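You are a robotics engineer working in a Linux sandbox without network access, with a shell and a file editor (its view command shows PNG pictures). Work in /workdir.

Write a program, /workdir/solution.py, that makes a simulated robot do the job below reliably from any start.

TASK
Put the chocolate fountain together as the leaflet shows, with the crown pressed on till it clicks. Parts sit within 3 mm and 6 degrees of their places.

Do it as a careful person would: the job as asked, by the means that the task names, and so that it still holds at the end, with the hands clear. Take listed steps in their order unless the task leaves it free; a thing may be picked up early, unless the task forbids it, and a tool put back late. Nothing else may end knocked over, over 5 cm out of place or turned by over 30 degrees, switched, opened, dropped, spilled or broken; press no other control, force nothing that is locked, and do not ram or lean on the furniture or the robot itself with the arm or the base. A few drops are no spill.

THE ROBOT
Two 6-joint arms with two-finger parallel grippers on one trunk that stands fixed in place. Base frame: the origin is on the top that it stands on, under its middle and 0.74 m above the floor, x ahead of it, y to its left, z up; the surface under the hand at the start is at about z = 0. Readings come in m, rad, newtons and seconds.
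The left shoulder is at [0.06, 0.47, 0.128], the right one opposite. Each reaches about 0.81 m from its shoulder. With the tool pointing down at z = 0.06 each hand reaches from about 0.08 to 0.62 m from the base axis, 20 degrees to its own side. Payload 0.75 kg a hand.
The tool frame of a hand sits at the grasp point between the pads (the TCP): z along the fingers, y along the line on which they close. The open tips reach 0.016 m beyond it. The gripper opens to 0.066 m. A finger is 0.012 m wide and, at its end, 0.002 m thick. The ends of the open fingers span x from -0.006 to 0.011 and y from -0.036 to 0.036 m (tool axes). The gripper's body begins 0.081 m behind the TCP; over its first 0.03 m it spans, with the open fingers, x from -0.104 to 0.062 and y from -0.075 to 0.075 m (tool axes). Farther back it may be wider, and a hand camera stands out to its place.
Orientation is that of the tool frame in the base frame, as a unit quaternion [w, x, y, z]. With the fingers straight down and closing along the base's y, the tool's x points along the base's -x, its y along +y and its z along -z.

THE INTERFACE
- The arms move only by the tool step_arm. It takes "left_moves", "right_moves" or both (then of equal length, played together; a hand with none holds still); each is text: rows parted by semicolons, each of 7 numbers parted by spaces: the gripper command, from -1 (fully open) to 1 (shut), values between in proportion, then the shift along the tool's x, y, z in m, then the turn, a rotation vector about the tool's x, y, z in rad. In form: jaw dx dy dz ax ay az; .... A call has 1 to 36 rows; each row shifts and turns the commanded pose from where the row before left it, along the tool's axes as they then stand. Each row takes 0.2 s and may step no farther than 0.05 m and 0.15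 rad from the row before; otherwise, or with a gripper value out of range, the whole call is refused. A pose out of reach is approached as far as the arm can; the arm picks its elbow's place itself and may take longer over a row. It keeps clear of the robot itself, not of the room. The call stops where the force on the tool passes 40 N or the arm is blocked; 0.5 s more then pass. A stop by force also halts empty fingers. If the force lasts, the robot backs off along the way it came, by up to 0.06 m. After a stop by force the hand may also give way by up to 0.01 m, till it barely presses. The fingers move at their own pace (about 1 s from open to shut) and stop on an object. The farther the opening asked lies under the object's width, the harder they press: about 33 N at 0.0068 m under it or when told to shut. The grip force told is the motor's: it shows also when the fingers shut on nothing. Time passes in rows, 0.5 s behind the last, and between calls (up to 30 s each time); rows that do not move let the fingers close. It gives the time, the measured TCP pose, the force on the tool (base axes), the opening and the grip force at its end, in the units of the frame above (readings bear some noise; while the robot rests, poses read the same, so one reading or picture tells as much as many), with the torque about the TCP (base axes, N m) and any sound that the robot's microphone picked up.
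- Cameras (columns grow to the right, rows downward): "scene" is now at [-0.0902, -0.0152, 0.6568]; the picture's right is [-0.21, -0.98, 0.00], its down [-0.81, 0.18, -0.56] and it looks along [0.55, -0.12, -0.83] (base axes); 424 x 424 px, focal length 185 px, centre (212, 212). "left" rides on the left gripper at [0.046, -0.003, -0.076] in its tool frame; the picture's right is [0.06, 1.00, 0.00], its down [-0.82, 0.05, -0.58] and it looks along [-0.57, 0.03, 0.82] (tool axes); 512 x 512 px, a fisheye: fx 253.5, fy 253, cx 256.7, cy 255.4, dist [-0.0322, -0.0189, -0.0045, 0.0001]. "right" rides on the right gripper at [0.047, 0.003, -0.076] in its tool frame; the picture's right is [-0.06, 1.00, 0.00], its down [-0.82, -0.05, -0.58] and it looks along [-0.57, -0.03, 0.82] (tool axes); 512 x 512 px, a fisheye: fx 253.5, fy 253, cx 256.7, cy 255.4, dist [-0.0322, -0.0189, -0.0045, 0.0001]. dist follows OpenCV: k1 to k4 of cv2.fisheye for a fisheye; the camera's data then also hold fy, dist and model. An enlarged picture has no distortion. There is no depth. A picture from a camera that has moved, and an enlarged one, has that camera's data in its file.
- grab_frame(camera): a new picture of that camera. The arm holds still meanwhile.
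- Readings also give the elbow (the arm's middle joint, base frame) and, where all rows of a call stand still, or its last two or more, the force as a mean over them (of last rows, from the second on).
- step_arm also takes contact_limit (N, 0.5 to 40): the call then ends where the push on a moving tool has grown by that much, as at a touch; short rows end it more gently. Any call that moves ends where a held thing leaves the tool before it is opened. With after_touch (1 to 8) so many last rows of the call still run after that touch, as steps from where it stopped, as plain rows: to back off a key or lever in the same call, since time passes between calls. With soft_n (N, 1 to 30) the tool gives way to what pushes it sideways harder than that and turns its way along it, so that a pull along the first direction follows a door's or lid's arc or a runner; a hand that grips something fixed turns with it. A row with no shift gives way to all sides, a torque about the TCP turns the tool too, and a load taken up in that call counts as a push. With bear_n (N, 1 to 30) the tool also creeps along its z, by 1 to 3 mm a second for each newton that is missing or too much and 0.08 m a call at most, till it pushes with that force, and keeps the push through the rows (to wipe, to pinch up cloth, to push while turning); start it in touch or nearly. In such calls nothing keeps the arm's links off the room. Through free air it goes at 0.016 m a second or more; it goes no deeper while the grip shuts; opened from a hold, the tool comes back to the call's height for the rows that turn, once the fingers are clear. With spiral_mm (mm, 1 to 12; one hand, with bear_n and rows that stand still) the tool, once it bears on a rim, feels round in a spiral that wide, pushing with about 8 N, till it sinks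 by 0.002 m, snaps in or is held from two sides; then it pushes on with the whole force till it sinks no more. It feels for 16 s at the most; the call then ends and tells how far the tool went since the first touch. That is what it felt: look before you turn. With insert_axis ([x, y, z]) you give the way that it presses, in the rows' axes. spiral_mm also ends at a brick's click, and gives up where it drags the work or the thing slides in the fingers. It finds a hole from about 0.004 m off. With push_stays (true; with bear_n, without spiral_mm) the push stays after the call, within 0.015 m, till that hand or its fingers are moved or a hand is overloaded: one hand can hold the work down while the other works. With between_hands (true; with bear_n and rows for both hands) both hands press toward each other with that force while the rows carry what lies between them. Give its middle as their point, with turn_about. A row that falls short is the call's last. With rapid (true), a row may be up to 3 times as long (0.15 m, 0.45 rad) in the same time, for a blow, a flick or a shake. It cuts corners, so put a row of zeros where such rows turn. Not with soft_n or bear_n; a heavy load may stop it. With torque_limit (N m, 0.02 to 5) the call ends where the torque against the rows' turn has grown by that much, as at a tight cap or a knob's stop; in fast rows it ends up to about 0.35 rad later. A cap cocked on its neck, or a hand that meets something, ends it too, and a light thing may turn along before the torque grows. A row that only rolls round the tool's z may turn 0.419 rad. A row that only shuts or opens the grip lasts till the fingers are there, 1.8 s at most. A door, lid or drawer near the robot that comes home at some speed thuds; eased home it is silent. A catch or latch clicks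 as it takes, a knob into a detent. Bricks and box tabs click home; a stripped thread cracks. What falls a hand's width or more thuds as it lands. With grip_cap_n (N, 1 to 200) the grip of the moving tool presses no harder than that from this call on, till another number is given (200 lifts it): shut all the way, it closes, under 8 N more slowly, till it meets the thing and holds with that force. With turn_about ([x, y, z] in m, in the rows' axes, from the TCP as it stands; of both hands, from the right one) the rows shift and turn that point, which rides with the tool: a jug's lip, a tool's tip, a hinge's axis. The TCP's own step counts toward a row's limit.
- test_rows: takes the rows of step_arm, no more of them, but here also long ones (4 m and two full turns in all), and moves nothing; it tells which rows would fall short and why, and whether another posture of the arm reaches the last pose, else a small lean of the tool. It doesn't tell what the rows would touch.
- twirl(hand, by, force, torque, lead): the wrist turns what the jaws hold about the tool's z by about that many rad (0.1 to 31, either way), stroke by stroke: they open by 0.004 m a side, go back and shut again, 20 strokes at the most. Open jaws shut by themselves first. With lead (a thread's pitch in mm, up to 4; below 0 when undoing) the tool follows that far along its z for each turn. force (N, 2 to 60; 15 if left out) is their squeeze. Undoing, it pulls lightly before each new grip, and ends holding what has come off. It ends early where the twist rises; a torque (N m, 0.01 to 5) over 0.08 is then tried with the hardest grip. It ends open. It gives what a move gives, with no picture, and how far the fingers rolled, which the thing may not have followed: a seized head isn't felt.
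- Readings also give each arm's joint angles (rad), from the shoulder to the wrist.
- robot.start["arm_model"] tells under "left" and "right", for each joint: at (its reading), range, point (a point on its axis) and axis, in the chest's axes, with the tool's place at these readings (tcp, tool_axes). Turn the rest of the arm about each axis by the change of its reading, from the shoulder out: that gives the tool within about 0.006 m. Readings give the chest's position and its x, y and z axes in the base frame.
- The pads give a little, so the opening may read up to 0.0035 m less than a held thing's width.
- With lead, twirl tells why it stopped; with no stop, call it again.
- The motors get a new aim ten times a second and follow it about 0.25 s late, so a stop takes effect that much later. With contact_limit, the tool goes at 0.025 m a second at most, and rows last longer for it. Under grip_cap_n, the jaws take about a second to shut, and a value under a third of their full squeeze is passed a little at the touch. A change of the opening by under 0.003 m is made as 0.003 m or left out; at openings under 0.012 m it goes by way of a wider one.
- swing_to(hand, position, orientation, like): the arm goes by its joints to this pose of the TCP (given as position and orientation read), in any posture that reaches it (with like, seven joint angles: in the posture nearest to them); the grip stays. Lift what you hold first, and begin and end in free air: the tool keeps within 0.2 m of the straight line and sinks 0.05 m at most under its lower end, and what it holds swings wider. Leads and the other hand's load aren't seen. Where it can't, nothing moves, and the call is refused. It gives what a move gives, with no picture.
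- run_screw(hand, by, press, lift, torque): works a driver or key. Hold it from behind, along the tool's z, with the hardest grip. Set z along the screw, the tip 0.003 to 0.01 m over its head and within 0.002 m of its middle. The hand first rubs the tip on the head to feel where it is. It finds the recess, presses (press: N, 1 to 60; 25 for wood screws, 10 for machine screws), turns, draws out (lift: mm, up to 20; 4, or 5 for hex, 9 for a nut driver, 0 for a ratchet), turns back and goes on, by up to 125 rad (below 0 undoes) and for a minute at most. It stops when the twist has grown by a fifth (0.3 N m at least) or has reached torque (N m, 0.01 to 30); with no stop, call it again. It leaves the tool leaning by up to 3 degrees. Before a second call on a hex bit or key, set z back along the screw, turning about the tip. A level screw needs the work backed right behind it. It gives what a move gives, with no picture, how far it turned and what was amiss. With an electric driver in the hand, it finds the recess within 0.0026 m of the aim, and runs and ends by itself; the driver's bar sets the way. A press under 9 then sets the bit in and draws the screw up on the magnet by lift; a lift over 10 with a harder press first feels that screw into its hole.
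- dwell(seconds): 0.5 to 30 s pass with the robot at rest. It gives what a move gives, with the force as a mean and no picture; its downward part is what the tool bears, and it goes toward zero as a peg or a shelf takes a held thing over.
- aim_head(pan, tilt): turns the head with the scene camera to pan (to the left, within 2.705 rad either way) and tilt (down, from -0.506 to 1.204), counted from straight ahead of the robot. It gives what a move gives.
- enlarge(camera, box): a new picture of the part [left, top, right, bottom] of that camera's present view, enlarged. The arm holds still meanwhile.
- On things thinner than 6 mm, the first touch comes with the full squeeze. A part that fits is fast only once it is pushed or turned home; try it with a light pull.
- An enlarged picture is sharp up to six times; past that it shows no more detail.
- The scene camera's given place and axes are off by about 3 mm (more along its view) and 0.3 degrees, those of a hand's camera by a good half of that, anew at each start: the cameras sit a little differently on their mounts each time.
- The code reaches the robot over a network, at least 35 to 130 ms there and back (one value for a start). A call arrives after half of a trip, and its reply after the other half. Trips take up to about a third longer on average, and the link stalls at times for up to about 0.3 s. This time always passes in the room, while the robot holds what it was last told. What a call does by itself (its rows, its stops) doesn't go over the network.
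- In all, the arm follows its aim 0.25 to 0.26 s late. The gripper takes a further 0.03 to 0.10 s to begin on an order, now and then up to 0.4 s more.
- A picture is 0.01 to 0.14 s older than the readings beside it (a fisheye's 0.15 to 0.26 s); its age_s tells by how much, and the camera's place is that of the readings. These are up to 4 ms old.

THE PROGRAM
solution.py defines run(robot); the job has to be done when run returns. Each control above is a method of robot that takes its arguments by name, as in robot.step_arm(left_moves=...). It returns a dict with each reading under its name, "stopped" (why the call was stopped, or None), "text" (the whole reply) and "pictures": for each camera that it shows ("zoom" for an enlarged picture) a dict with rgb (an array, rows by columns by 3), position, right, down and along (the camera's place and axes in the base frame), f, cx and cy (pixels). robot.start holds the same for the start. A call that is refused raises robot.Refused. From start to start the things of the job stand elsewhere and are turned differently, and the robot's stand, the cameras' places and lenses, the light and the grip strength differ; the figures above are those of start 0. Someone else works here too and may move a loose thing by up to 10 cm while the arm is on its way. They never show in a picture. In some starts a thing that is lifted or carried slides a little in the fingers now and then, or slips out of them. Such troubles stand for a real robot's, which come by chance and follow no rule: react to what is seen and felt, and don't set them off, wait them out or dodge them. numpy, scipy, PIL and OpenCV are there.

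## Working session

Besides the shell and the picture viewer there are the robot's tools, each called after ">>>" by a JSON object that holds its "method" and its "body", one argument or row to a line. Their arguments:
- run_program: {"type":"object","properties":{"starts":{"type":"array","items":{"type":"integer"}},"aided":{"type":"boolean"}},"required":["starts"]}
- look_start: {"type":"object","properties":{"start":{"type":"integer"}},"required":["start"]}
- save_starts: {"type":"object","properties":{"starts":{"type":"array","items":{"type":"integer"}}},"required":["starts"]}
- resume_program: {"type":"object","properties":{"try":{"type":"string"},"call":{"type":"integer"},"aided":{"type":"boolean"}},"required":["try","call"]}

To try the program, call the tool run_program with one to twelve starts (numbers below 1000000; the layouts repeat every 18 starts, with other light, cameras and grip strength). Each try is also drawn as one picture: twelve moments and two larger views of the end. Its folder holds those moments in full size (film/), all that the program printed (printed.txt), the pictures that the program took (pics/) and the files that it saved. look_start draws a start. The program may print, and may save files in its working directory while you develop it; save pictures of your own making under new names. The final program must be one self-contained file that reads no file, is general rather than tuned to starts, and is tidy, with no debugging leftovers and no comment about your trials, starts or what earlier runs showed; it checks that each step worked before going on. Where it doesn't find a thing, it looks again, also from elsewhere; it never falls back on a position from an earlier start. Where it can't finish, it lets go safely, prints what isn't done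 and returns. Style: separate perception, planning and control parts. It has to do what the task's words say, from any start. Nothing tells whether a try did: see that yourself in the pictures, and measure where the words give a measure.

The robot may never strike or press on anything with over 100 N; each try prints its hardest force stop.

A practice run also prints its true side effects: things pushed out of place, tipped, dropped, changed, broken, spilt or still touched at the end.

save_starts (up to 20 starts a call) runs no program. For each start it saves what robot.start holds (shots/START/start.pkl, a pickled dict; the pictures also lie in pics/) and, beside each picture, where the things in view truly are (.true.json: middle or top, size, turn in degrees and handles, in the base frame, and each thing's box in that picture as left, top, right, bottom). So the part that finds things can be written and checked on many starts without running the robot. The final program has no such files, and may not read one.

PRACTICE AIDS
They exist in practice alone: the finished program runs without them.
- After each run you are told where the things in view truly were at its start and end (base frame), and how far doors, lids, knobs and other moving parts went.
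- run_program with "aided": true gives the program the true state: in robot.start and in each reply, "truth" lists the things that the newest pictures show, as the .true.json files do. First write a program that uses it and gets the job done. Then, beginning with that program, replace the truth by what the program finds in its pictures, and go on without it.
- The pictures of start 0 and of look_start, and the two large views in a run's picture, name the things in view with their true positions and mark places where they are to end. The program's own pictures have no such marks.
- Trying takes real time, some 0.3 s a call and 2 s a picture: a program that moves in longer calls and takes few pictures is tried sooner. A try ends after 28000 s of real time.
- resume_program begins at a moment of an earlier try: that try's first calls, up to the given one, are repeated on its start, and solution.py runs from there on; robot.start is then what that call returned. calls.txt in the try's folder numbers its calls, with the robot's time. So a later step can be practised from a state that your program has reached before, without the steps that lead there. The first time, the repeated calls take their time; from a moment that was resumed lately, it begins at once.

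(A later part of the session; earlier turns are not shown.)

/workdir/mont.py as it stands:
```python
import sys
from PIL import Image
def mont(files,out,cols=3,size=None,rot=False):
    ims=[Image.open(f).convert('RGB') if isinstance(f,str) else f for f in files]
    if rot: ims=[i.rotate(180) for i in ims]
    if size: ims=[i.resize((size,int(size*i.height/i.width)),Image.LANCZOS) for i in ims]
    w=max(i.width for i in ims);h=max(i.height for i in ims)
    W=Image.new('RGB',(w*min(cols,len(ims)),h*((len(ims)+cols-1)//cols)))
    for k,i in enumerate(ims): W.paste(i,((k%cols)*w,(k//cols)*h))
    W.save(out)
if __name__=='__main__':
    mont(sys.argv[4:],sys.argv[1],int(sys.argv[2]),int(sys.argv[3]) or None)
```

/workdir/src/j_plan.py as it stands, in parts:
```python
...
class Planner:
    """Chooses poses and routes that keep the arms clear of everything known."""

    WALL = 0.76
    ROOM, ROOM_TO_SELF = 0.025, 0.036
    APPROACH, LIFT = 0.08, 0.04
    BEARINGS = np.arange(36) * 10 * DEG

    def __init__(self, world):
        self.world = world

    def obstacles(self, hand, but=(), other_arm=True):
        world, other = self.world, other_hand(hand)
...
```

```bash
cd /workdir; cat src/i_servo.py src/g_belief.py
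```

```text
# ======================================================================================
# Control: the link to the robot, and an arm with its soft, sticking joints
# ======================================================================================

class Link:
    """Passes calls to the robot and their readings to the world."""

    def __init__(self, robot, world):
        self.robot, self.world, self.reply = robot, world, robot.start
        self.clicks = 0

    def call(self, control, **arguments):
        try:
            self.reply = getattr(self.robot, control)(**arguments)
        except self.robot.Refused as refusal:
            raise Setback(f"{control} was refused: {refusal}") from refusal
        self.world.read(self.reply)
        self.clicks += "click" in self.reply["text"]
        return self.reply


class Arm:
    """Moves one arm. A joint sags under the links' weight and rests anywhere within a dead band
    round that; an offset and the sizes of both are learnt as it moves, and added to the commands."""

    GIVE = np.array([0, -0.8, -1.0, -4.0, -4.0, 0]) * DEG
    BAND = np.array([0.28, 0.24, 0.25, 0.17, 0.17, 0.2]) * DEG
    JITTER = np.array([0.06, 0.1, 0.14, 0.1, 0.12, 0.1]) * DEG
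    DRIFT = np.array([0.04, 0.12, 0.12, 0.12, 0.12, 0.08]) * DEG
    STIFFNESS = np.array([110.0, 200.0, 300.0, 50.0, 70.0, 25.0])
    SUBSETS = [np.array(s) for s in itertools.product((False, True), repeat=6)]

    def __init__(self, link, hand):
        self.link, self.world, self.hand = link, link.world, hand
        self.kinematics = self.world.kinematics[hand]
        self.command, self.adrift = read_pose(link.reply, hand), True
        self.jaw = -1.0
        self.gains = np.tile([0.0, 1.0, 1.0], (6, 1))
        self.doubt = np.array([np.diag([2 * drift, 0.2, 0.25]) ** 2 for drift in self.DRIFT])

    @property
    def q(self):
        return self.world.joints(self.hand)

    def effects(self, q, ways):
        sag = self.GIVE * self.kinematics.weight(q)
        return np.c_[np.ones(6), sag, ways * (self.BAND + 0.4 * np.abs(sag))]

    def aim(self, q, ways=0):
        """The commanded pose that brings the joints to q when they turn these ways."""
        return self.kinematics.tool(q + (self.effects(q, ways) * self.gains).sum(1))

    def play(self, commands):
        """Commands these tool poses, one a row. If the robot cuts them short, it also changes its
        command, which rows only add to: the arm is then adrift."""
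        commands = self.within_row_limits(commands)
        for first in range(0, len(commands), 36):
            rows = []
            for T in commands[first:first + 36]:
                rows.append(" ".join(f"{v:.6f}" for v in (self.jaw, *twist_between(self.command, T))))
                self.command = T
            reply = self.link.call("step_arm", **{self.hand + "_moves": ";".join(rows)})
            if reply["stopped"] or "out of reach" in reply["text"]:
                self.command, self.adrift = read_pose(reply, self.hand), True
                if "left the tool" in (reply["stopped"] or ""):
                    self.world.forget(self.world.load(self.hand))
                raise Setback(f"the {self.hand} arm stopped short: {reply['stopped'] or 'out of reach'}")

    def within_row_limits(self, commands):
        result, before = [], self.command
        for T in commands:
            twist = twist_between(before, T)
            count = int(max(np.linalg.norm(twist[:3]) / 0.049, np.linalg.norm(twist[3:]) / 0.148)) + 1
            result += [nudge(before, twist * k / count) for k in range(1, count)] + [T]
            before = T
        return result

    def anchor(self):
        """Gives an arm that is adrift a command that is known outright, where it stands."""
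        if self.adrift:
            T = self.aim(self.q)
            x, y, z, w = Rotation.from_matrix(T[:3, :3]).as_quat().tolist()
            with contextlib.suppress(Setback):
                self.link.call("swing_to", hand=self.hand, position=T[:3, 3].tolist(), orientation=[w, x, y, z],
                               like=list(self.world.angles[self.hand]))
                self.command, self.adrift = T, False

    def relax(self):
        """Ends any push, leaving the arm where it is."""
        self.play([self.aim(self.q)])

    def push(self, q, force, point):
        """Bears with that force on a point (base frame) that the tool touches at the joint readings q."""
        bent = q + self.kinematics.jacobian(q, point)[:3].T @ force / self.STIFFNESS
        twist = twist_between(self.command, self.aim(bent))
        self.play([nudge(self.command, twist * share) for share in (0.25, 0.5, 0.75, 1, 1, 1)])

    def pace(self, corners, stride):
        """Joint readings for rows along a polyline of them, easing in and out of each piece."""
        rows = []
        for a, b in zip(corners, corners[1:]):
            poses = [self.kinematics.tool(q) for q in np.linspace(a, b, 9)]
            moves = np.array([twist_between(A, B) for A, B in zip(poses, poses[1:])])
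            size = max(8 * np.linalg.norm(moves[:, :3], axis=1).max() / stride,
                       8 * np.linalg.norm(moves[:, 3:], axis=1).max() / 0.11, np.abs(b - a).max() / 0.15)
            count = int(np.ceil(size * 1.25 + 1e-6))
            t = np.arange(1, count + 1) / count
            rows += [a + s * (b - a) for s in t - 0.25 * np.sin(2 * np.pi * t) / (2 * np.pi)]
        return np.array(rows)

    def follow(self, waypoints, stride=0.035, touching=False):
        """Goes through the joint readings. Joints that move are pulled through their dead bands."""
        start, goal = self.q, waypoints[-1]
        rows = self.pace([start] + list(waypoints), stride)
        ways = np.sign(np.diff(np.vstack([start, rows]), axis=0).round(7))
        commands = [self.aim(q, way) for q, way in zip(rows, ways)]
        self.play(commands + [commands[-1]] * 3 + [self.aim(goal)])
        self.doubt[:, 0, 0] += self.DRIFT ** 2 * min(np.linalg.norm(goal - start) / 0.5 + 0.03, 1.5)
        if not touching:
            self.learn(goal, start, ways[-1])

    def learn(self, goal, start, ways):
        effects = self.effects(goal, ways)
        for j in np.flatnonzero(ways):
            miss, h = goal[j] - self.q[j], effects[j]
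            if ways[j] * (self.q[j] - start[j]) < 0.03 * DEG:
                miss += ways[j] * self.JITTER[j]
            gain = self.doubt[j] @ h / (h @ self.doubt[j] @ h + self.JITTER[j] ** 2)
            self.gains[j] += gain * np.clip(miss, -0.6 * DEG, 0.6 * DEG)
            self.doubt[j] -= np.outer(gain, h @ self.doubt[j])
        self.gains = np.clip(self.gains, (-0.9 * DEG, 0.3, 0.4), (0.9 * DEG, 2.0, 2.0))

    def error(self, goal, point, q=None):
        """How far a point of the tool, and the tool's axes, are from where the pose `goal` has them."""
        T = self.world.tool(self.hand, q)
        return np.r_[apply(goal, point) - apply(T, point), rotvec(goal[:3, :3] @ T[:3, :3].T)]

    def thrifty(self, goal, point, tolerance):
        """Joint readings that bring the tool to `goal`. Each joint that moves adds some jitter, so
        those that are not needed stay put."""
        def jacobian(q):
            T, bare = self.world.tool(self.hand, q), self.kinematics.tool(q)
            return self.kinematics.jacobian(q, bare[:3, 3] + T[:3, :3] @ point) / tolerance[:, None]

        A, miss = jacobian(self.q), self.error(goal, point) / tolerance

        def cost(used):
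            rest = miss - A[:, used] @ np.linalg.lstsq(A[:, used], miss, rcond=None)[0]
            return rest @ rest + 0.5 * ((A[:, used] * self.JITTER[used]) ** 2).sum()

        used, q = min(self.SUBSETS[1:], key=cost), self.q.copy()
        for _ in range(3):
            q[used] += np.linalg.lstsq(jacobian(q)[:, used], self.error(goal, point, q) / tolerance,
                                       rcond=None)[0]
        return q

    def step(self, goal, tolerance=margins(1, 1.5, 1, 3), point=np.zeros(3), stride=0.01, touching=False):
        """One straight move of the tool to the pose `goal`, aimed with that point of the tool."""
        T = self.world.tool(self.hand)
        twist = twist_between(T, goal)
        count = int(np.linalg.norm(twist[:3]) / 0.03) + 1
        waypoints = [self.world.solve(self.hand, nudge(T, twist * k / count)) for k in range(1, count + 1)]
        if any(self.kinematics.slack(q) < 0 or np.abs(q - self.q).max() > 1 for q in waypoints):
            raise Setback(f"a pose is beyond the {self.hand} arm")
        self.follow(waypoints if count > 1 else [self.thrifty(goal, point, tolerance)], stride, touching)

    def settle(self, goal, tolerance, point=np.zeros(3), tries=4):
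        """Steps towards `goal` until the readings agree with it."""
        for _ in range(tries):
            if within(self.error(goal, point), tolerance):
                break
            self.step(goal, tolerance, point)

    def set_jaw(self, gap):
        """Opens or shuts the fingers to a gap; at zero they squeeze with all their force."""
        jaw = float(np.clip(1 - 2 * gap / WIDE_OPEN, -1, 1))
        if jaw != self.jaw:
            self.jaw = jaw
            self.play([self.command])
            self.doubt[:, 0, 0] += self.DRIFT ** 2


# ======================================================================================
# Perception: what is believed about where everything is
# ======================================================================================

class Frame:
    """A pose in a parent frame; its error is a twist along its own axes."""

    def __init__(self, parent, T):
        self.parent, self.T = parent, T

    def sensitivity(self):
        return np.eye(6)

    def correct(self, error):
        self.T = nudge(self.T, error)


class Linkage:
    """The tool's pose by the joints' readings; its error lies in the readings' offsets."""

    def __init__(self, parent, kinematics, q):
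        self.parent, self.kinematics, self.q, self.offsets = parent, kinematics, q, np.zeros(6)

    @property
    def T(self):
        return self.kinematics.tool(self.q + self.offsets)

    def sensitivity(self):
        J, back = self.kinematics.jacobian(self.q + self.offsets), self.T[:3, :3].T
        return np.r_[back @ J[:3], back @ J[3:]]

    def correct(self, error):
        self.offsets = self.offsets + error


class Belief:
    """A tree of frames and the joint covariance of their errors (a Kalman filter).
    The name None stands for the table."""

    def __init__(self):
        self.frames, self.slots, self.P = {}, {}, np.zeros((0, 0))

    def put(self, name, frame, spread):
        """Sets a frame anew, forgetting all that was known of it."""
        if name not in self.slots:
            self.slots[name] = slice(len(self.P), len(self.P) + 6)
            self.P = np.pad(self.P, (0, 6))
        slot = self.slots[name]
        self.frames[name] = frame
        self.P[slot, :] = self.P[:, slot] = 0
        self.P[slot, slot] = spread

    def loosen(self, name, spread):
        self.P[self.slots[name], self.slots[name]] += spread

    def fade(self, name, kept, spread, rest=pose()):
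        """Lets a frame stray back towards the pose `rest`, round which it has the covariance `spread`."""
        frame, slot = self.frames[name], self.slots[name]
        frame.T = nudge(rest, kept * twist_between(rest, frame.T))
        self.P[slot, :] *= kept
        self.P[:, slot] *= kept
        self.loosen(name, (1 - kept ** 2) * spread)

    def pose(self, name, within=None):
        if within is not None:
            return inv(self.pose(within)) @ self.pose(name)
        if name is None:
            return pose()
        return self.pose(self.frames[name].parent) @ self.frames[name].T

    def sensitivity(self, name, within=None):
        """The twist of a pose, along its own axes, per error of each frame."""
        if within is not None:
            return self.sensitivity(name) - adjoint(self.pose(within, name)) @ self.sensitivity(within)
        if name is None:
            return np.zeros((6, len(self.P)))
        frame = self.frames[name]
        J = adjoint(inv(frame.T)) @ self.sensitivity(frame.parent)
        J[:, self.slots[name]] += frame.sensitivity()
        return J

    def spread(self, name, within=None):
        J = self.sensitivity(name, within)
        return J @ self.P @ J.T

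    def attach(self, name, parent):
        """From now on the frame moves with another parent."""
        change = np.eye(len(self.P))
        change[self.slots[name]] = self.sensitivity(name, parent)
        self.frames[name] = Frame(parent, self.pose(name, parent))
        self.P = change @ self.P @ change.T

    def turn(self, name, turn):
        """Renames a frame's axes, as for a round thing that is found to be turned otherwise."""
        change = np.eye(len(self.P))
        change[self.slots[name], self.slots[name]] = adjoint(inv(turn))
        self.frames[name].T = self.frames[name].T @ turn
        self.P = change @ self.P @ change.T

    def absorb(self, name, within, M, information, pull=np.zeros(6)):
        """Takes in a measurement of one frame within another, given as normal equations at M."""
        total = np.zeros(len(self.P))
        for _ in range(3):
            J = self.sensitivity(name, within)
            gain = self.P @ J.T @ np.linalg.inv(np.eye(6) + information @ J @ self.P @ J.T)
            miss = twist_between(self.pose(name, within), M) + J @ total
            step = gain @ (information @ miss + pull) - total
            total += step
            for key, frame in self.frames.items():
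                frame.correct(step[self.slots[key]])
        self.P = self.P - gain @ information @ J @ self.P
        self.P = (self.P + self.P.T) / 2


class World:
    """The robot and the things round it, as far as they are known."""

    FLEX = scatter(2.0, 0.35)

    def __init__(self, start):
        self.belief = Belief()
        self.kinematics = {hand: Kinematics(hand, start) for hand in HANDS}
        self.lenses = {camera: Picture(data) for camera, data in start["pictures"].items()}
        self.things, self.gaps, self.angles, self.mounts = [], {}, {}, {}
        self.belief.put("head", Frame(None, self.lenses["scene"].stated), np.zeros((6, 6)))
        self.belief.put("scene", Frame("head", pose()), scatter([3, 3, 4.5], 0.3))
        for hand, kinematics in self.kinematics.items():
            T = read_pose(start, hand)
            self.mounts[hand] = inv(T) @ self.lenses[hand].stated
            self.belief.put(hand + " stand", Frame(None, pose()), scatter(4.5, 0.5))
            self.belief.put(hand + " joints", Linkage(hand + " stand", kinematics, kinematics.solve(T)),
                            np.diag((np.array([1, 1, 1, 2.7, 2.7, 2.7]) * DEG) ** 2))
            self.belief.put(hand + " tool", Frame(hand + " joints", pose()), self.FLEX)
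            self.belief.put(hand, Frame(hand + " tool", self.mounts[hand]), scatter(2.0, 0.2))
        self.read(start)

    def read(self, reply):
        for hand in HANDS:
            if hand + "_position" in reply:
                self.gaps[hand], self.angles[hand] = reply[hand + "_finger_gap"], reply[hand + "_joint angles"]
                self.read_tool(hand, read_pose(reply, hand))

    def read_tool(self, hand, T):
        linkage = self.belief.frames[hand + " joints"]
        q = linkage.kinematics.solve(T)
        if q is not None:
            moved = max(np.linalg.norm(wrap(q - linkage.q)) - 0.003, 0)
            self.belief.fade(hand + " tool", np.exp(-moved / 2), self.FLEX)
            linkage.q = q

    def joints(self, hand):
        return self.belief.frames[hand + " joints"].q

    def tool(self, hand, q=None):
        """The tool's true pose, now or at the joint readings q."""
        frames = self.belief.frames
        q = (self.joints(hand) if q is None else q) + frames[hand + " joints"].offsets
        return frames[hand + " stand"].T @ self.kinematics[hand].tool(q) @ frames[hand + " tool"].T

    def solve(self, hand, T):
        """The joint readings at which the tool truly has the pose T, or None."""
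        frames = self.belief.frames
        q = self.kinematics[hand].solve(inv(frames[hand + " stand"].T) @ T @ inv(frames[hand + " tool"].T))
        return None if q is None else q - frames[hand + " joints"].offsets

    def pose(self, name, within=None):
        return self.belief.pose(name, within)

    def place(self, name, T, parent=None):
        """Takes a thing to be about at T in the frame `parent`."""
        upright = T[2, 2] > 0.99
        self.belief.put(name, Frame(parent, T), scatter(0.3, [0.15, 0.15, 0]) * (1 if upright else 25))
        self.loosen(name, 2)
        if name not in self.things:
            self.things.append(name)

    def forget(self, name):
        if name in self.things:
            self.belief.attach(name, None)
            self.things.remove(name)

    def leeway(self, name):
        """The covariance of a little shift of a thing: on the table, on another or between the pads."""
        frame, middle = self.belief.frames[name], SHAPES[name].middle
        if frame.parent is None:
            axes, spread = pose(middle, frame.T[:3, :3].T), scatter([2.2, 2.2, 0], [0, 0, 2.2])
        elif frame.parent in SHAPES:
            axes, spread = pose(middle), scatter(0.5, 0.7)
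        else:
            axes, spread = inv(frame.T) @ pose((0, 0, 0.01)), scatter([1, 0.25, 1], [0.5, 2, 0.5])
        A = adjoint(axes)
        A[5] *= not isinstance(SHAPES[name], Lathe)
        return A @ spread @ A.T

    def loosen(self, name, size):
        """Allows for a shift of a thing by so many times its leeway."""
        self.belief.loosen(name, size ** 2 * self.leeway(name))

    def parent(self, name):
        return self.belief.frames[name].parent

    def root(self, name):
        """The lowest thing of the pile that this one is in."""
        return self.root(self.parent(name)) if self.parent(name) in SHAPES else name

    def pile(self, name):
        """The things that rest on one another with this one."""
        return [other for other in self.things if name in self.things and self.root(other) == self.root(name)]

    def load(self, hand):
        """The name of what the hand holds, or None."""
        return next((name for name in self.things if self.parent(name) == hand + " tool"), None)

    def arm(self, hand, q=None, gap=None):
        """The convex pieces of an arm's moving links, each with its pose."""
        q = self.joints(hand) if q is None else q
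        links = zip((UPPER_ARM, FOREARM), self.kinematics[hand].links(q))
        return gripper(self.tool(hand, q), self.gaps[hand] if gap is None else gap) + list(links)

    def fixtures(self, hands=HANDS):
        return [(MAST, pose())] + [(hull, pose(self.kinematics[hand].shoulder))
                                   for hand in hands for hull in PEDESTAL]

    def hidden(self, camera, *names):
        """A test for points of these things, given in the camera's frame: is something else before them?"""
        C = self.pose(camera)
        hulls = self.fixtures() + [piece for hand in HANDS for piece in self.arm(hand)
                                   if not (piece[0] is HAND_CAMERA and hand == camera)]
        hulls = [(hull, inv(T) @ C) for hull, T in hulls]
        shapes = [(SHAPES[other], self.pose(camera, other)) for other in self.things if other not in names]

        def test(points):
            lifted, result = points - 1.5 * MM * unit(points), np.zeros(len(points), bool)
            for hull, B in hulls:
                result |= hull.hides(B[:3, 3], apply(B, lifted), margin=1.5 * MM)
            for shape, B in shapes:
                result |= shape.hides(B[:3, 3], apply(B, lifted))
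            return result
        return test


def read_pose(reply, hand):
    w, x, y, z = reply[hand + "_orientation"]
    return pose(reply[hand + "_position"], Rotation.from_quat([x, y, z, w]).as_matrix())
```

```bash
cd /workdir; cat src/h_eyes.py src/f_parts.py
```

```text
# ======================================================================================
# Perception: taking pictures, measuring things in them, and finding things
# ======================================================================================

def cylinder(T, radius, low, high):
    """Points round the z axis of T that frame a view; sizes in mm."""
    return apply(T, MM * np.array([(radius * np.cos(a), radius * np.sin(a), z)
                                   for a in np.arange(8) * np.pi / 4 for z in (low, high)]))


class Eyes:
    """Takes enlarged pictures and tells the belief what they show."""

    LEAST_SUPPORT, FAIR_SUPPORT, GOOD_SUPPORT = 0.3, 0.45, 0.55

    def __init__(self, link):
        self.link, self.world, self.belief = link, link.world, link.world.belief

    def aim_head(self, pan, tilt):
        self.link.call("aim_head", pan=pan, tilt=tilt)
        self.world.lenses["scene"] = self.grab("scene")
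        self.belief.frames["head"].T = self.world.lenses["scene"].stated

    def grab(self, camera):
        return Picture(self.link.call("grab_frame", camera=camera)["pictures"][camera])

    def enlarge(self, camera, box):
        reply = self.link.call("enlarge", camera=camera, box=[int(v) for v in box])
        data = reply["pictures"]["zoom"]
        if camera in HANDS:
            self.world.read_tool(camera, Picture(data).stated @ inv(self.world.mounts[camera]))
        return data

    def shake(self, camera, size):
        self.belief.loosen(camera + " tool" if camera in HANDS else camera, size ** 2 * scatter(0.2, 0.02))

    def view(self, camera, points, doubt=0.0):
        """An enlarged picture that frames these points, or None if they are out of view."""
        lens = self.world.lenses[camera]
        seen = apply(inv(self.world.pose(camera)), points)
        pixels = lens.project(seen)
        pixels = pixels[lens.inside(pixels, 0) & (seen[:, 2] > 0.02)]
        if len(pixels) < 0.3 * len(points):
            return None
        border = 3 + 2.5 * doubt * lens.focal[0] / np.linalg.norm(seen.mean(0))
        side = np.clip(np.ptp(pixels, axis=0).max() + 2 * border, lens.size[0] / 7, 0.62 * lens.size[0])
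        corner = np.clip((pixels.min(0) + pixels.max(0) - side) / 2, 0, lens.size - side)
        if lens.dist is not None:
            off = corner + side / 2 - lens.centre
            room = max(1.15 * lens.focal[0] - 0.707 * side, 0)
            corner -= off * max(1 - room / (np.linalg.norm(off) + 1e-9), 0)
        corner, side = np.rint(corner), np.floor(side)
        self.shake(camera, 1)
        return Picture(self.enlarge(camera, np.r_[corner, corner + side]))

    def panorama(self, points, tile=106):
        """The scene camera's view of these points, pieced together from enlarged pictures."""
        lens = self.world.lenses["scene"]
        pixels = np.clip(lens.project(apply(inv(self.world.pose("scene")), points)), 0, lens.size)
        counts = np.clip(np.ceil(np.ptp(pixels, axis=0) / tile), 1, lens.size // tile).astype(int)
        corner = (pixels.min(0) + pixels.max(0) - counts * tile) / 2
        corner = np.rint(np.clip(corner, 0, lens.size - counts * tile))
        tiles = [[self.enlarge("scene", np.tile(corner + tile * np.array([i, k]), 2) + (0, 0, tile, tile))
                  for i in range(counts[0])] for k in range(counts[1])]
        return Picture({**tiles[0][0], "rgb": np.vstack([np.hstack([t["rgb"] for t in row]) for row in tiles])})

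    def points(self, name):
        return apply(self.world.pose(name), CLOUDS[name][::7])

    def outline(self, picture, camera, name, gap=5.0):
        """The edges that a thing is expected to show."""
        return Outline(picture, SHAPES[name], self.world.pose(name, camera), self.world.hidden(camera, name), gap)

    def in_view(self, camera, name):
        return self.outline(self.world.lenses[camera], camera, name, gap=1.5).share > 0.4

    def doubt(self, name, camera):
        """The standard deviation of a thing's place across the camera's line of sight."""
        at = adjoint(pose(-SHAPES[name].middle))[:3]
        eye = unit(self.world.pose(camera, name)[:3, 3] - SHAPES[name].middle)
        at = (np.eye(3) - np.outer(eye, eye)) @ at
        return np.sqrt(np.linalg.eigvalsh(at @ self.belief.spread(name, camera) @ at.T)[-1])

    def fit(self, picture, camera, name):
        """The thing's outline in the picture, near where it is expected."""
        found = match(picture, SHAPES[name], self.world.pose(name, camera),
                      self.belief.spread(name, camera), self.world.hidden(camera, name))
        return found if found and found.length > 50 and found.surprise < 5 else None

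    def believe(self, camera, name, found):
        """Takes in a fit, allowing for the errors of the shape that do not average out."""
        middle = found.outline.points.mean(0)
        sight = middle - inv(found.M)[:3, 3]
        noise = scatter(0.05 + 0.25 / found.outline.scale / MM, 0.12)
        noise[:3, :3] += 0.003 ** 2 * np.outer(sight, sight)
        noise = adjoint(pose(middle)) @ noise @ adjoint(pose(middle)).T
        soften = np.linalg.inv(np.eye(6) + found.information @ noise)
        self.belief.absorb(name, camera, found.M, soften @ found.information, soften @ found.pull)

    def jolt(self, camera, name):
        """Allows for a sudden shift of a thing, and of the pile that it is in."""
        self.world.loosen(name, 5)
        if self.world.root(name) != name:
            self.world.loosen(self.world.root(name), 3)
            self.shake(camera, 8)

    def measure(self, picture, camera, name, wary=False):
        """Fits one thing and returns the share of its outline that is borne out. If that is poor, a
        wary look tries whether a jolt explains the picture better."""
        found = self.fit(picture, camera, name)
        support = found.support if found else 0
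        if wary and support < self.GOOD_SUPPORT:
            calm = self.belief.P.copy()
            self.jolt(camera, name)
            wider = self.fit(picture, camera, name)
            if wider and wider.length > 150 and wider.support > max(support + 0.1, self.FAIR_SUPPORT):
                found, support = wider, wider.support
            else:
                self.belief.P = calm
        if support < self.LEAST_SUPPORT:
            return 0
        self.believe(camera, name, found)
        return support

    def look(self, camera, subjects, others=(), frame=None):
        """Measures things in one picture, warily for its subjects; it frames the first of these
        unless other points are given. Returns how well it bears out each thing that it shows."""
        names = list(dict.fromkeys([*subjects, *others]))
        frame = self.points(names[0]) if frame is None else frame
        picture = self.view(camera, frame, max(self.doubt(name, camera) for name in names))
        if picture is None:
            return {}
        sizes = {name: len(self.outline(picture, camera, name)) for name in names}
        shown = sorted((name for name in names if sizes[name] >= 12), key=lambda name: -sizes[name])
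        supports = {name: self.measure(picture, camera, name, name in subjects and sizes[name] > 30)
                    for name in shown}
        return {name: support for name, support in supports.items() if support}

    def find_turn(self, camera, name, feature, period):
        """Finds how a thing that is round but for one feature is turned about its axis."""
        picture = self.view(camera, apply(self.world.pose(name), feature.surface(10 * MM)))
        if picture is None:
            return
        for other in self.world.pile(name):
            self.measure(picture, camera, other)
        M, hidden = self.world.pose(name, camera), self.world.hidden(camera, name)
        turns = [pose(R=about_z(a)) for a in np.arange(-period / 2, period / 2, 3 * DEG)]
        outlines = [Outline(picture, feature, M @ turn, hidden, gap=2) for turn in turns]
        scores = [outline.snap(outline.grain)[1].mean() if len(outline) else 0 for outline in outlines]
        if max(scores) > self.LEAST_SUPPORT:
            self.belief.turn(name, turns[np.argmax(scores)])
            self.belief.loosen(name, scatter(0, [0, 0, 4]))


def standing(name, height=0.0):
    """The poses in which a thing may stand upright at the origin."""
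    turns = {"leaflet": range(-24, 25, 3), "block": range(0, 90, 9), "auger": range(0, 360, 90)}
    return [pose((0, 0, height), about_z(a * DEG)) for a in turns.get(name, [0])]


def fallen(name):
    """The poses in which a turned part may lie on the table, its middle over the origin."""
    profile, middle, rests = convex_profile(CLOUDS[name]), SHAPES[name].middle, []
    for a, b in zip(profile, np.roll(profile, -1, 0)):
        down = unit(np.array([b[1] - a[1], 0, a[0] - b[0]]))
        under = (middle[[0, 2]] - a) @ (b - a) / ((b - a) @ (b - a))
        if down[2] > 0.999:
            rests.append(pose(UP * a[1], about_y(np.pi)))
        elif down[0] > 0.05 and -0.25 < under < 1.25:
            R = rot(swing(down, -UP))
            T = pose(UP * (a @ down[[0, 2]]) - (R @ middle) * (1, 1, 0), R)
            count = int(np.clip(ENVELOPES[name].reach * down[0] / MM, 12, 72))
            rests += [pose(R=about_z(turn)) @ T @ spin for spin in standing(name)
                      for turn in np.arange(count) * 2 * np.pi / count]
    return rests


class Finder:
    """Searches for things, by sweeping their outlines over a wide picture."""

    TABLE = np.array([[-0.12, -0.7], [0.74, 0.7]])
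    CELL = 0.1

    def __init__(self, eyes):
        self.eyes, self.world = eyes, eyes.world

    def region(self, point, reach):
        return np.clip(point[:2] + reach * np.array([[-1], [1]]), *self.TABLE)

    def overview(self, camera, region):
        if camera in HANDS:
            return self.eyes.grab(camera)
        (x0, y0), (x1, y1) = region
        return self.eyes.panorama(np.array([(x, y, z) for x, z in ((max(x0, -0.02), 0), (x1, 0), (x1, 0.25))
                                            for y in (y0, y1)]))

    def vacant(self, name, T, but):
        """Whether a thing could rest at T without passing through another."""
        points = apply(T, CLOUDS[name][::5])
        others = [(ENVELOPES[other], self.world.pose(other)) for other in self.world.things if other not in but]
        return all(np.mean(hull.distance(apply(inv(B), points)) < -3 * MM) < 0.05
                   for hull, B in others + self.world.fixtures())

    def sweep(self, picture, camera, name, rests, region, but, keep=6):
        """The poses on the table at which the thing's outline meets most edges."""
        C, hidden, found = inv(self.world.pose(camera)), self.world.hidden(camera, *but), []
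        cells = itertools.product(*(np.arange(a + self.CELL / 2, b + self.CELL / 2, self.CELL)
                                    for a, b in region.T))
        for (x, y), rest in itertools.product(cells, rests):
            T = shifted(rest, (x, y, 0))
            outline = Outline(picture, SHAPES[name], C @ T, gap=4, most=90, border=-60)
            if len(outline) < 12:
                continue
            reach = 2.0 if name != "leaflet" else 4.0
            steps = np.linspace(-0.5, 0.5, int(self.CELL * outline.scale / (1.3 * reach)) + 2) * self.CELL
            shifts = np.array(list(itertools.product(steps, steps, [0])))
            seen = apply(C @ T, outline.points) + (shifts @ C[:3, :3].T)[:, None]
            scores = picture.score(picture.project(seen), outline.normals, reach).mean(1)
            found.append((scores.max(), shifted(T, shifts[scores.argmax()])))
        chosen = []
        for _, T in sorted(found, key=lambda item: -item[0]):
            fresh = all(np.abs(twist_between(B, T) / margins(15, 15, 12, 12)).max() > 1 for B in chosen)
            if fresh and self.vacant(name, T, but) and hidden(apply(C @ T, CLOUDS[name][::11])).mean() < 0.7:
                chosen.append(T)
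                if len(chosen) == keep:
                    break
        return chosen

    def choose(self, picture, camera, name, candidates, parent=None, mover=None):
        """Believes the thing to have the pose, among the candidates in the frame `parent`, that the
        picture and then a closer one bear out, if there is one. `mover` is what carries it there."""
        world, eyes, ranked = self.world, self.eyes, []
        offset = world.pose(mover, name) if mover else pose()
        mover = mover or name
        before = world.belief.frames[mover] if mover in world.things else None
        for T in candidates:
            world.place(mover, T @ offset, parent)
            found = eyes.fit(picture, camera, name)
            if found:
                ranked.append((found.support * found.outline.share ** 0.2, T, found))
        for score, T, found in sorted(ranked, key=lambda item: -item[0])[:2]:
            if score > eyes.FAIR_SUPPORT - 0.03:
                world.place(mover, T @ offset, parent)
                eyes.believe(camera, name, found)
                if eyes.look(camera, [name]).get(name, 0) > eyes.FAIR_SUPPORT - 0.03:
                    return True
        if before:
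            world.place(mover, before.T, before.parent)
        else:
            world.forget(mover)
        return False

    def on_table(self, picture, camera, name, rests, region, mover=None):
        """Finds a thing in one of these ways to rest, within a region of the table."""
        but = {name, *(other for other in self.world.things if self.world.root(other) == (mover or name))}
        return self.choose(picture, camera, name, self.sweep(picture, camera, name, rests, region, but), None, mover)

    def on_thing(self, camera, name, carrier, heights):
        """Finds a part upright on the axis of another thing, at one of these heights (mm)."""
        if carrier not in self.world.things:
            return False
        candidates = [T for height in heights for T in standing(name, height * MM)]
        frame = np.vstack([apply(self.world.pose(carrier) @ T, CLOUDS[name][::7]) for T in candidates])
        picture = self.eyes.view(camera, frame, 3 * MM)
        return picture is not None and self.choose(picture, camera, name, candidates, carrier)

    def in_hand(self, hand, name):
        """Finds a held part that has swung round between the pads."""
        G = self.world.pose(name, hand + " tool")
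        candidates = [turned(G, (0, a * DEG, 0), np.array([0, 0, 0.01])) for a in range(-80, 81, 8)]
        return self.choose(self.eyes.grab(hand), hand, name, candidates, hand + " tool")


# ======================================================================================
# What the parts and the robot look like (mm)
# ======================================================================================

def tier(rim, knee, collar, bore):
    return Lathe([(rim - 2, 0), (rim, 0), (rim - 3.6, 10), (knee, 18.6), (collar, 22), (collar, 34.5),
                  (collar - 0.5, 35), (bore, 35), (bore, 20), (knee, 16), (rim - 5.5, 9)], faint=[6])


SHAFT = Hull.box((-3.8, 3.8), (-3.8, 3.8), (87, 103.3))
FLIGHT = Screw(inner=6, outer=12.87, start=23.8, pitch=20.81, turns=5, thickness=1.13)
SHAPES = {
    "leaflet": Hull([(x, y, z) for x, z in ((-95.5, 2), (56, 264), (96, 0)) for y in (-210.3, 210.3)],
                    outlined=4),
    "base": Group.of(
        Lathe([(0, 4), (79.3, 4), (83.7, 10.6), (78.7, 39), (69, 60), (62, 70), (60, 70), (60, 74),
               (14.87, 74), (14.87, 84), (11.94, 87), (0, 87)], faint=[1]),
        SHAFT),
    "basin": Lathe([(15.1, 0), (58, 0), (81, 15), (90.3, 33.5), (92, 34.9), (92, 35), (88, 35), (78, 15),
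                    (55, 2.8), (18.25, 2.8), (18.25, 15.1), (15.1, 15.1)], faint=[0, 3, 4]),
    "block": Hull.box((-44.6, 44.6), (-44.6, 44.6), (0, 13.6)),
    "auger": Group.of(
        Lathe([(0, 0), (10.48, 0), (10.48, 18), (6, 22), (6, 149.3), (5, 150.3), (3.05, 150.3),
               (3.05, 165), (1.5, 168), (0, 168)], faint=[5, 7]),
        FLIGHT),
    "tower": Lathe([(20.4, 0), (26.4, 0), (26.4, 49.3), (25.7, 50), (23.4, 50), (23.4, 85.3), (22.7, 86),
                    (20.4, 86), (20.4, 121.3), (19.7, 122), (17.4, 122), (17.4, 165.3), (16.7, 166),
                    (13.8, 166), (13.8, 25), (20.4, 15)], faint=[3, 6, 9, 12]),
    "large tier": tier(70, 47, 26.5, 23.9),
    "middle tier": tier(56, 38.5, 23.5, 20.9),
    "small tier": tier(43, 30.5, 20.5, 17.9),
    "crown": Lathe([(17.5, 0), (20.4, 0), (20.4, 11), (28, 21.9), (28, 22), (27, 22), (19.15, 10.2),
                    (13.8, 10.2), (13.8, 7), (17.5, 7)], faint=[3, 5]),
    "guide": Lathe([(4.95, 0), (12.6, 0), (13.63, 1), (13.63, 7.75), (17, 7.75), (17, 10.35), (8.92, 10.35),
                    (8.92, 33.1), (8.05, 34), (3.23, 34), (3.23, 3)]),
}
CLOUDS = {name: shape.surface(6 * MM if name != "leaflet" else 15 * MM) for name, shape in SHAPES.items()}
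ENVELOPES = {name: shape if isinstance(shape, Hull) else Hull.around(CLOUDS[name])
             for name, shape in SHAPES.items()}

FINGER = [(x, y, z) for z, xs, ys in ((16, (-5.5, 5.5), (0, 2)), (-38, (-20, 31), (3, 23)),
                                      (-56, (-25, 35), (3, 25)), (-78, (-21, 26), (3, 25)))
          for x in xs for y in ys]
FINGERS = {side: Hull([(x, side * y, z) for x, y, z in FINGER]) for side in (1, -1)}
HAND_BODY = [
    Hull.box((-22, 25), (-76, 76), (-106, -77)),
    Hull.box((-36, 28), (-32, 32), (-232, -90)),
    Hull([(x, y, z) for x, z in ((-104, -94), (-118, -119), (-75, -139), (-30, -132), (-30, -104))
          for y in (-26, 26)]),
]
HAND_CAMERA = Hull.box((25, 62), (-11, 11), (-93, -70))
UPPER_ARM = Hull([(x, y, z) for x, z in ((-40, -30), (40, -30), (-35, 335), (95, 335), (95, 270))
                  for y in (-50, 50)])
FOREARM = Hull.box((-35, 35), (-42, 42), (-35, 325))
PEDESTAL = [Hull.column(105, -128, -106), Hull.column(78, -106, 35)]
MAST = Hull([(x + dx, y, z) for x, z, r in ((0, 0, 45), (-150, 600, 22)) for dx in (-r, r) for y in (-r, r)])
WIDE_OPEN = 0.066


def gripper(T, gap):
    """The convex pieces of a gripper at the tool pose T, each with its pose."""
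    fingers = [(FINGERS[side], T @ pose((0, side * gap / 2, 0))) for side in (1, -1)]
    return fingers + [(hull, T) for hull in HAND_BODY + [HAND_CAMERA]]
```

```bash
cd /workdir; cat dev/trace.py; cat dev/t10.py; cat build.sh; cat dev/lib.py
```

```text
# ---- development only ----
import pickle, json, os, traceback, time as _time
RESUME=None
class Trace:
    lines=[]; calls=0; log=[]; pic=None; t0=_time.time(); truth={}; fits=[]; jolted=False; job=None
    @classmethod
    def say(c,*a):
        c.lines.append(f'[{c.calls}] '+' '.join(str(x) for x in a))
    @classmethod
    def flush(c):
        c.save_pic();open('trace.txt','w').write('\n'.join(c.lines)+'\n'); pickle.dump(c.log,open('log.pkl','wb'));pickle.dump(c.fits,open('fits.pkl','wb'))
    @classmethod
    def save_pic(c):
        if c.pic is not None: cv2.imwrite('o_%04d_%s.jpg'%(c.pic[0],c.pic[1]),c.pic[3][...,::-1],[1,75]);c.pic=None
np.set_printoptions(precision=2,suppress=True,linewidth=200)
def _wrap(cls,name):
    def deco(f):
        old=getattr(cls,name);setattr(cls,name,lambda self,*a,**k:f(old,self,*a,**k))
    return deco
def _u(e): return np.r_[e[:3]/MM,e[3:]/DEG]
_TN={'base':'fountain base','guide':'auger guide','block':'drying peg'}
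_old_init=Setback.__init__
def _init(self,*a): Trace.say('SETBACK',*a);_old_init(self,*a)
Setback.__init__=_init
@_wrap(Link,'call')
def _(old,self,control,**kw):
    r=old(self,control,**kw);Trace.calls+=1
    Trace.log.append(dict(n=Trace.calls,call=control,kw=kw,reply={k:v for k,v in r.items() if k!='pictures'},cams={c:{k:v for k,v in p.items() if k!='rgb'} for c,p in r['pictures'].items()}))
    for t in r.get('truth',[]):
        o=Trace.truth.get(t['name']);n={v:k for k,v in _TN.items()}.get(t['name'],t['name']);w=self.world
        if o and np.linalg.norm(np.subtract(o['centre'],t['centre']))>0.004 and not (n in w.things and w.parent(n) in ('left tool','right tool')): Trace.say('TRUTH',n,o['centre'],'->',t['centre'],'tilt',t.get('tilt'))
        Trace.truth[t['name']]=t
    for l in r['text'].split('\n'):
        if any(w in l.lower() for w in ('click','thud','sound','crack','heard')): Trace.say('SOUND',l)
    if Trace.calls%100==0: Trace.flush()
    return r
@_wrap(Eyes,'jolt')
def _(old,self,*a): Trace.jolted=True;return old(self,*a)
@_wrap(Eyes,'fit')
def _(old,self,picture,camera,name):
    M0=self.world.pose(name,camera);f=old(self,picture,camera,name)
    if picture.size[0]<600 and picture.size[1]<600:
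        k=640/picture.size[0]
        if Trace.pic is None or Trace.pic[2] is not picture:
            Trace.save_pic()
            Trace.pic=(Trace.calls,camera,picture,cv2.resize((255*(picture.rgb/255.)**.7).astype(np.uint8),None,fx=k,fy=k,interpolation=cv2.INTER_CUBIC))
            cv2.putText(Trace.pic[3],'%d %s'%(Trace.calls,camera),(5,20),0,.7,(255,255,0),2)
        o=f.outline if f else Outline(picture,SHAPES[name],M0,self.world.hidden(camera,name))
        if len(o) and (not Trace.jolted or f and f.support>.45):
            for u,w in zip(o.pixels,o.snap(o.grain)[1]): cv2.circle(Trace.pic[3],tuple(np.rint(((u+.5)*k-.5)*8).astype(int)),9,(((0,255,0) if not Trace.jolted else (255,255,0)) if w>.2 else (255,0,0)) if f else (0,128,255),-1,cv2.LINE_AA,3)
        if f: Trace.fits.append(dict(n=Trace.calls,camera=camera,name=name,M=f.M,support=f.support,jolt=Trace.jolted,held=self.world.parent(name),others={n:self.world.pose(n,camera) for n in self.world.things},tools={h:(self.world.pose(h+' tool',camera),self.world.gaps[h]) for h in HANDS}))
    Trace.say('      fit',camera,name,'LEAP' if Trace.jolted else '','none' if not f else 'sup %.2f len %.0f share %.2f surprise %.1f scale %.1f'%(f.support,f.length,f.outline.share,f.surprise,f.outline.scale/1e3),'' if not f else _u(f.twist))
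    Trace.jolted=False
    return f
@_wrap(Arm,'follow')
def _(old,self,w,*a,**k):
    q0=self.q;r=old(self,w,*a,**k);T=self.kinematics.tool(w[-1]);A=self.kinematics.tool(self.q)
    Trace.say('    move',self.hand,len(w),'dq',(w[-1]-q0)/DEG,'miss',(self.q-w[-1])/DEG,(A[:3,3]-T[:3,3])/MM,'F',self.link.reply.get(self.hand+'_ft_force'));return r
@_wrap(Arm,'push')
def _(old,self,q,force,point):
    try: return old(self,q,force,point)
    finally:
        T=self.kinematics.tool(q);A=self.kinematics.tool(self.q);r=self.link.reply
        Trace.say('  PUSH',force[2],'dq',(self.q-q)/DEG,'d',(apply(A@inv(T),point)-point)/MM,'F',r.get(self.hand+'_mean force') or r.get(self.hand+'_ft_force'),'T',r.get(self.hand+'_torque'),'gap',self.world.gaps[self.hand])
@_wrap(Arm,'set_jaw')
def _(old,self,g):
    old(self,g);Trace.say('    jaw',self.hand,g,self.world.gaps[self.hand],self.link.reply.get(self.hand+'_grip_force'))
def _off(self): return _u(-self.arm.error(self.goal(0),self.mouth()))
@_wrap(Handling,'observe')
def _(old,self):
    r=old(self);S=self.world.belief.spread(self.part,self.seat.on)
    Trace.say('  OBS',self.part,r,'off',_off(self),'sd',_u(np.sqrt(S.diagonal()))[:5],'on lean %.1f'%(lean(self.world.pose(self.seat.on))/DEG));return r
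@_wrap(Handling,'move')
def _(old,self,h,*a,**k):
    old(self,h,*a,**k);Trace.say('   stroke %.1f'%(h/MM),_off(self))
@_wrap(Handling,'feel_through')
def _(old,self,c,a):
    r=old(self,c,a);Trace.say('  GATE',self.part,'%.1f'%(c/MM),r);return r
@_wrap(Handling,'check_hold')
def _(old,self,*a):
    r=old(self,*a);G=self.world.pose(self.part,self.tool);N=inv(self.grasp.tool);p=UP*(self.grasp.tips+8)*MM
    Trace.say('    hold',(apply(G,p)-apply(N,p))/MM,swing(N[:3,2],G[:3,2])/DEG,'gap',self.world.gaps[self.hand]);return r
for _n in ('fetch','lift','carry','watch','insert','press','let_go','abandon','set_aside','sink'):
    def _mk(n):
        @_wrap(Handling,n)
        def _(old,self,*a):
            g=self.grasp;Trace.say('==',n,self.part,'%s tips %g tilt %.0f bearing %.0f'%(g.hand,g.tips,g.tilt/DEG,g.bearing/DEG) if n=='fetch' else '','t %.0f'%(_time.time()-Trace.t0))
            if n=='press': pickle.dump(dict(_dump(Trace.job),handling=(vars(g),self.cameras,self.yaw)),open('state_%04d_press.pkl'%Trace.calls,'wb'))
            try: return old(self,*a)
            finally:
                if n=='let_go':
                    T=self.world.pose(self.part,self.seat.on);t=Trace.truth.get(_TN.get(self.part,self.part),{})
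                    Trace.say('RESULT',self.part,(T[:3,3]-UP*self.seat.rise*MM)/MM,'lean %.1f'%(lean(T)/DEG),t.get('foot_top_z'),t.get('centre'),t.get('tilt'))
    _mk(_n)
@_wrap(Workshop,'search')
def _(old,self,camera,name,region,*a):
    t=_time.process_time();r=old(self,camera,name,region,*a);T=self.world.pose(name) if r else None
    Trace.say('SEARCH' if not a else '  search',camera,name,region.ravel(),r,'' if not r else '%s lean %.0f on %s'%(T[:3,3]/MM,lean(T)/DEG,self.world.parent(name)),'cpu %.0f'%(_time.process_time()-t));return r
@_wrap(Eyes,'find_turn')
def _(old,self,camera,name,*a):
    h=heading(self.world.pose(name));old(self,camera,name,*a);Trace.say('  turn',camera,name,'%.1f -> %.1f'%(h/DEG,heading(self.world.pose(name))/DEG),Trace.truth.get(_TN.get(name,name),{}).get('yaw'))
@_wrap(Job,'attempt')
def _(old,self,step):
    Trace.job=self;pickle.dump(_dump(self),open('state_%04d.pkl'%Trace.calls,'wb'));return old(self,step)
def _dump(job):
    s=job.shop;b=s.belief;w=s.world
    return dict(calls=Trace.calls,P=b.P,slots=b.slots,frames={k:(f.parent,f.T,getattr(f,'q',None),getattr(f,'offsets',None)) for k,f in b.frames.items()},world={k:getattr(w,k) for k in ('things','gaps','angles','mounts')},
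        lenses={k:(l.size,l.stated,l.focal,l.centre,l.dist) for k,l in w.lenses.items()},kin={h:vars(k) for h,k in w.kinematics.items()},shop={k:getattr(s,k) for k in ('stack','lost','handled')},clicks=s.link.clicks,
        arms={h:{k:getattr(a,k) for k in ('command','adrift','jaw','gains','doubt')} for h,a in s.arms.items()},job=dict(attempts=job.attempts,failed=job.failed))
def _load(robot,d):
    class R: pass
    fake=R();fake.start=pickle.load(open('/workdir/shots/0/start.pkl','rb'));job=Job(fake);s=job.shop;s.link.robot=robot;s.link.reply=getattr(robot,'start',None);b=s.belief;w=s.world
    for h,v in d['kin'].items(): vars(w.kinematics[h]).update(v)
    b.P,b.slots=d['P'],d['slots']
    for k,(p,T,q,o) in d['frames'].items():
        if q is None: b.frames[k]=Frame(p,T)
        else: b.frames[k].q,b.frames[k].offsets=q,o
    vars(w).update(d['world']);vars(s).update(d['shop']);vars(job).update(d['job']);s.link.clicks=d['clicks']
    for k,v in d['lenses'].items(): l=w.lenses[k];l.size,l.stated,l.focal,l.centre,l.dist=v
    for h,v in d['arms'].items(): vars(s.arms[h]).update(v)
    Trace.calls=d['calls'];Trace.job=job;s.survey=lambda:None;return job
def _main(robot):
    if RESUME:
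        job=_load(robot,pickle.load(open(RESUME,'rb')));job.attempts={k:0 for k in job.attempts};job.run()
    else: Job(robot).run()
def run(robot):
    try: _main(robot)
    except Exception: Trace.say('EXC',traceback.format_exc()[-900:])
    finally:
        Trace.say('END t %.0f cpu %.0f'%(_time.time()-Trace.t0,_time.process_time()));Trace.flush()
        print('\n'.join((l[:110] if 'EXC' not in l else l[-300:]) for l in Trace.lines if any(k in l for k in('EXC','END','SOUND','SETBACK')))[-700:])
from lib import *
def true_world(i):
    w=World(pickle.load(open(f'/workdir/shots/{i}/start.pkl','rb')));TT=truths(i)
    for n in SHAPES:
        t=TT.get(TN.get(n,n)) or dict(name='leaflet',centre=[.67,.2,0],yaw=-90,foot_top_z=[0]);w.place(n,true_pose(t))
    P=Planner(w)
    for h in HANDS: w.belief.frames[h+' joints'].q=P.rest(h)
    return w,P
def setq(w,h,q): w.belief.frames[h+' joints'].q=q
def plan(w,P,st):
    t=time.time();g=P.grasp(st,[],False);t=time.time()-t
    if not g: print('  ',st.part,'NONE');return
    h=g.hand;o=other_hand(h);t1=time.time();T=w.pose(st.part)@g.tool;fc=P.fetch_cost(st.part,g,P.obstacles(h,[st.part]))
    r1=P.route(h,w.solve(h,P.lookout(st.part,g)));qp=w.solve(h,T);setq(w,h,qp);w.gaps[h]=g.width*MM
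    w.belief.attach(st.part,h+' tool');setq(w,h,w.solve(h,shifted(T,.04*UP)));yaw=P.yaw(h,st.seat)
    if yaw is None: print('  ',st.part,h,'NO YAW; spare',P.spare_seat(h));setq(w,h,P.rest(h));return
    S=P.seated(st.seat,0,yaw)@g.tool;qs=w.solve(h,S);c=P.fit_cost(h,st.seat,g.tool,g.width*MM,yaw,P.obstacles(h,other_arm=False))
    qt=w.solve(h,shifted(S,st.seat.clear*MM*UP));r2=P.route(h,qt);setq(w,h,qt)
    avoid=w.arm(h,qs)+w.arm(h,w.solve(h,backed(S,P.APPROACH)));ac=np.arctan2(S[1,2],S[0,2])
    tg=P.seated(st.seat,(st.seat.gates[-1][0]+st.seat.mouth+4)*MM)[:3,3];v=P.viewpoint(o,tg,avoid,ac);r3=v is not None and P.route(o,v)
    vv=''
    if v is not None:
        e=apply(w.tool(o,v),w.mounts[o][:3,3])-tg;vv=f'far {np.linalg.norm(e):.2f} rise {np.arcsin(unit(e)[2])/DEG:.0f} across {abs(wrap(np.arctan2(-e[1],-e[0])-ac))/DEG:.0f}'
    w.place(st.part,pose(UP*st.seat.rise*MM),st.seat.on);setq(w,h,w.solve(h,backed(S,P.APPROACH)));r4=P.route(h,P.rest(h))
    print(f'   {st.part:11s} {h:5s} tips {g.tips} tilt {g.tilt/DEG:.0f} cost {fc:.1f} {c:.1f} pick {np.round(qp[2:5]/DEG)} fit {np.round(qs[2:5]/DEG)} routes {r1 and len(r1)} {r2 and len(r2)} {r3 and len(r3)} {r4 and len(r4)} {vv} t {t:.1f} {time.time()-t1:.1f}',flush=True)
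    setq(w,h,P.rest(h));w.gaps[h]=.066
if __name__=='__main__':
  for i in map(int,sys.argv[1:]):
    w,P=true_world(i);print('start',i,'rest clearance',P.clearance('left',P.rest('left'),P.obstacles('left')))
    for st in STEPS:
        plan(w,P,st);w.place(st.part,pose(UP*st.seat.rise*MM),st.seat.on)
#!/bin/sh
# build.sh [extra dev files...]
cd /workdir && cat src/[a-z]_*.py "$@" > solution.py && python -c "import ast;ast.parse(open('solution.py').read())" && wc -l solution.py
import sys,os,glob,json,pickle,time
sys.path.insert(0,'/workdir')
from PIL import Image
from mont import mont
for _f in sorted(glob.glob('/workdir/src/[a-z]_*.py')): exec(compile(open(_f).read(),_f,'exec'),globals())
np.set_printoptions(precision=2,suppress=True,linewidth=200)
TN={'base':'fountain base','guide':'auger guide','block':'drying peg'}
def truths(layout):
    T={}
    for f in glob.glob(f'/workdir/shots/{layout%18}/pics/*.true.json'):
        for t in json.load(open(f))['things']: T[t['name']]=t
    return T
def true_pose(t):
    R=about_z((t['yaw']+(90 if t['name']=='leaflet' else 0))*DEG)
    return pose(np.array(t['centre'])*(1,1,0)+UP*t['foot_top_z'][0],R)
def draw(P,outlines,size=512,gamma=0.7):
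    k=size/P.size[0];im=cv2.resize((255*(P.rgb/255.)**gamma).astype(np.uint8),None,fx=k,fy=k,interpolation=cv2.INTER_CUBIC)
    for o in outlines:
        if o is None or not len(o): continue
        off,w=o.snap(o.grain)
        for u,ww in zip(o.pixels,w): cv2.circle(im,tuple(np.rint(((u+0.5)*k-0.5)*8).astype(int)),7,(0,255,0) if ww>0.2 else (255,0,0),-1,cv2.LINE_AA,3)
    return Image.fromarray(im)
def as_data(rgb,stated,focal,centre):
    return dict(rgb=rgb,position=stated[:3,3],right=stated[:3,0],down=stated[:3,1],along=stated[:3,2],f=focal[0],cx=centre[0]+.5,cy=centre[1]+.5)
```

```bash
cd /workdir; sed -i 's/ROOM, ROOM_TO_SELF = 0.025, 0.036/ROOM, ROOM_TO_SELF = 0.025, 0.027/' src/j_plan.py; cd dev; time python t10.py 1
```

```text
start 1 rest clearance 0.06
   basin       right tips 5 tilt 25 cost 0.4 2.3 pick [43.  0. 56.] fit [105.  23.  47.] routes 1 2 1 1 far 0.28 rise 18 across 130 t 2.0 3.3
   auger       right tips 132 tilt 40 cost 0.1 0.1 pick [120. -21.  30.] fit [104.  19.  45.] routes 1 3 1 1 far 0.23 rise 28 across 120 t 1.3 2.4
   tower       right tips 90 tilt 50 cost 0.9 1.2 pick [ 80. -43.  95.] fit [117.  54.  35.] routes 1 3 1 1 far 0.23 rise 28 across 130 t 2.3 2.7
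   large tier  right tips 25 tilt 45 cost 1.1 2.6 pick [124.  35.  76.] fit [120.  40.  24.] routes 1 3 2 1 far 0.19 rise 18 across 120 t 1.8 4.8
   middle tier right tips 25 tilt 38 cost 3.1 2.2 pick [133.  10.  79.] fit [111.   8.  35.] routes 1 2 1 1 far 0.19 rise 18 across 125 t 1.6 3.4
   small tier  left  tips 25 tilt 45 cost 0.2 2.1 pick [47. -6. 33.] fit [ 86. -15.  38.] routes 1 3 2 1 far 0.23 rise 18 across 100 t 1.9 3.5
   crown       left  tips 8 tilt 35 cost 1.0 0.4 pick [140. -41.  57.] fit [ 63. -15.  65.] routes 1 2 2 1 far 0.19 rise 18 across 110 t 1.3 5.4
   guide       left  tips 19 tilt 35 cost 0.6 2.0 pick [112. -48.  32.] fit [ 60. -15.  68.] routes 1 2 2 1 far 0.19 rise 18 across 110 t 1.2 4.7
real	0m44.126s
user	0m44.971s
sys	0m0.144s
```

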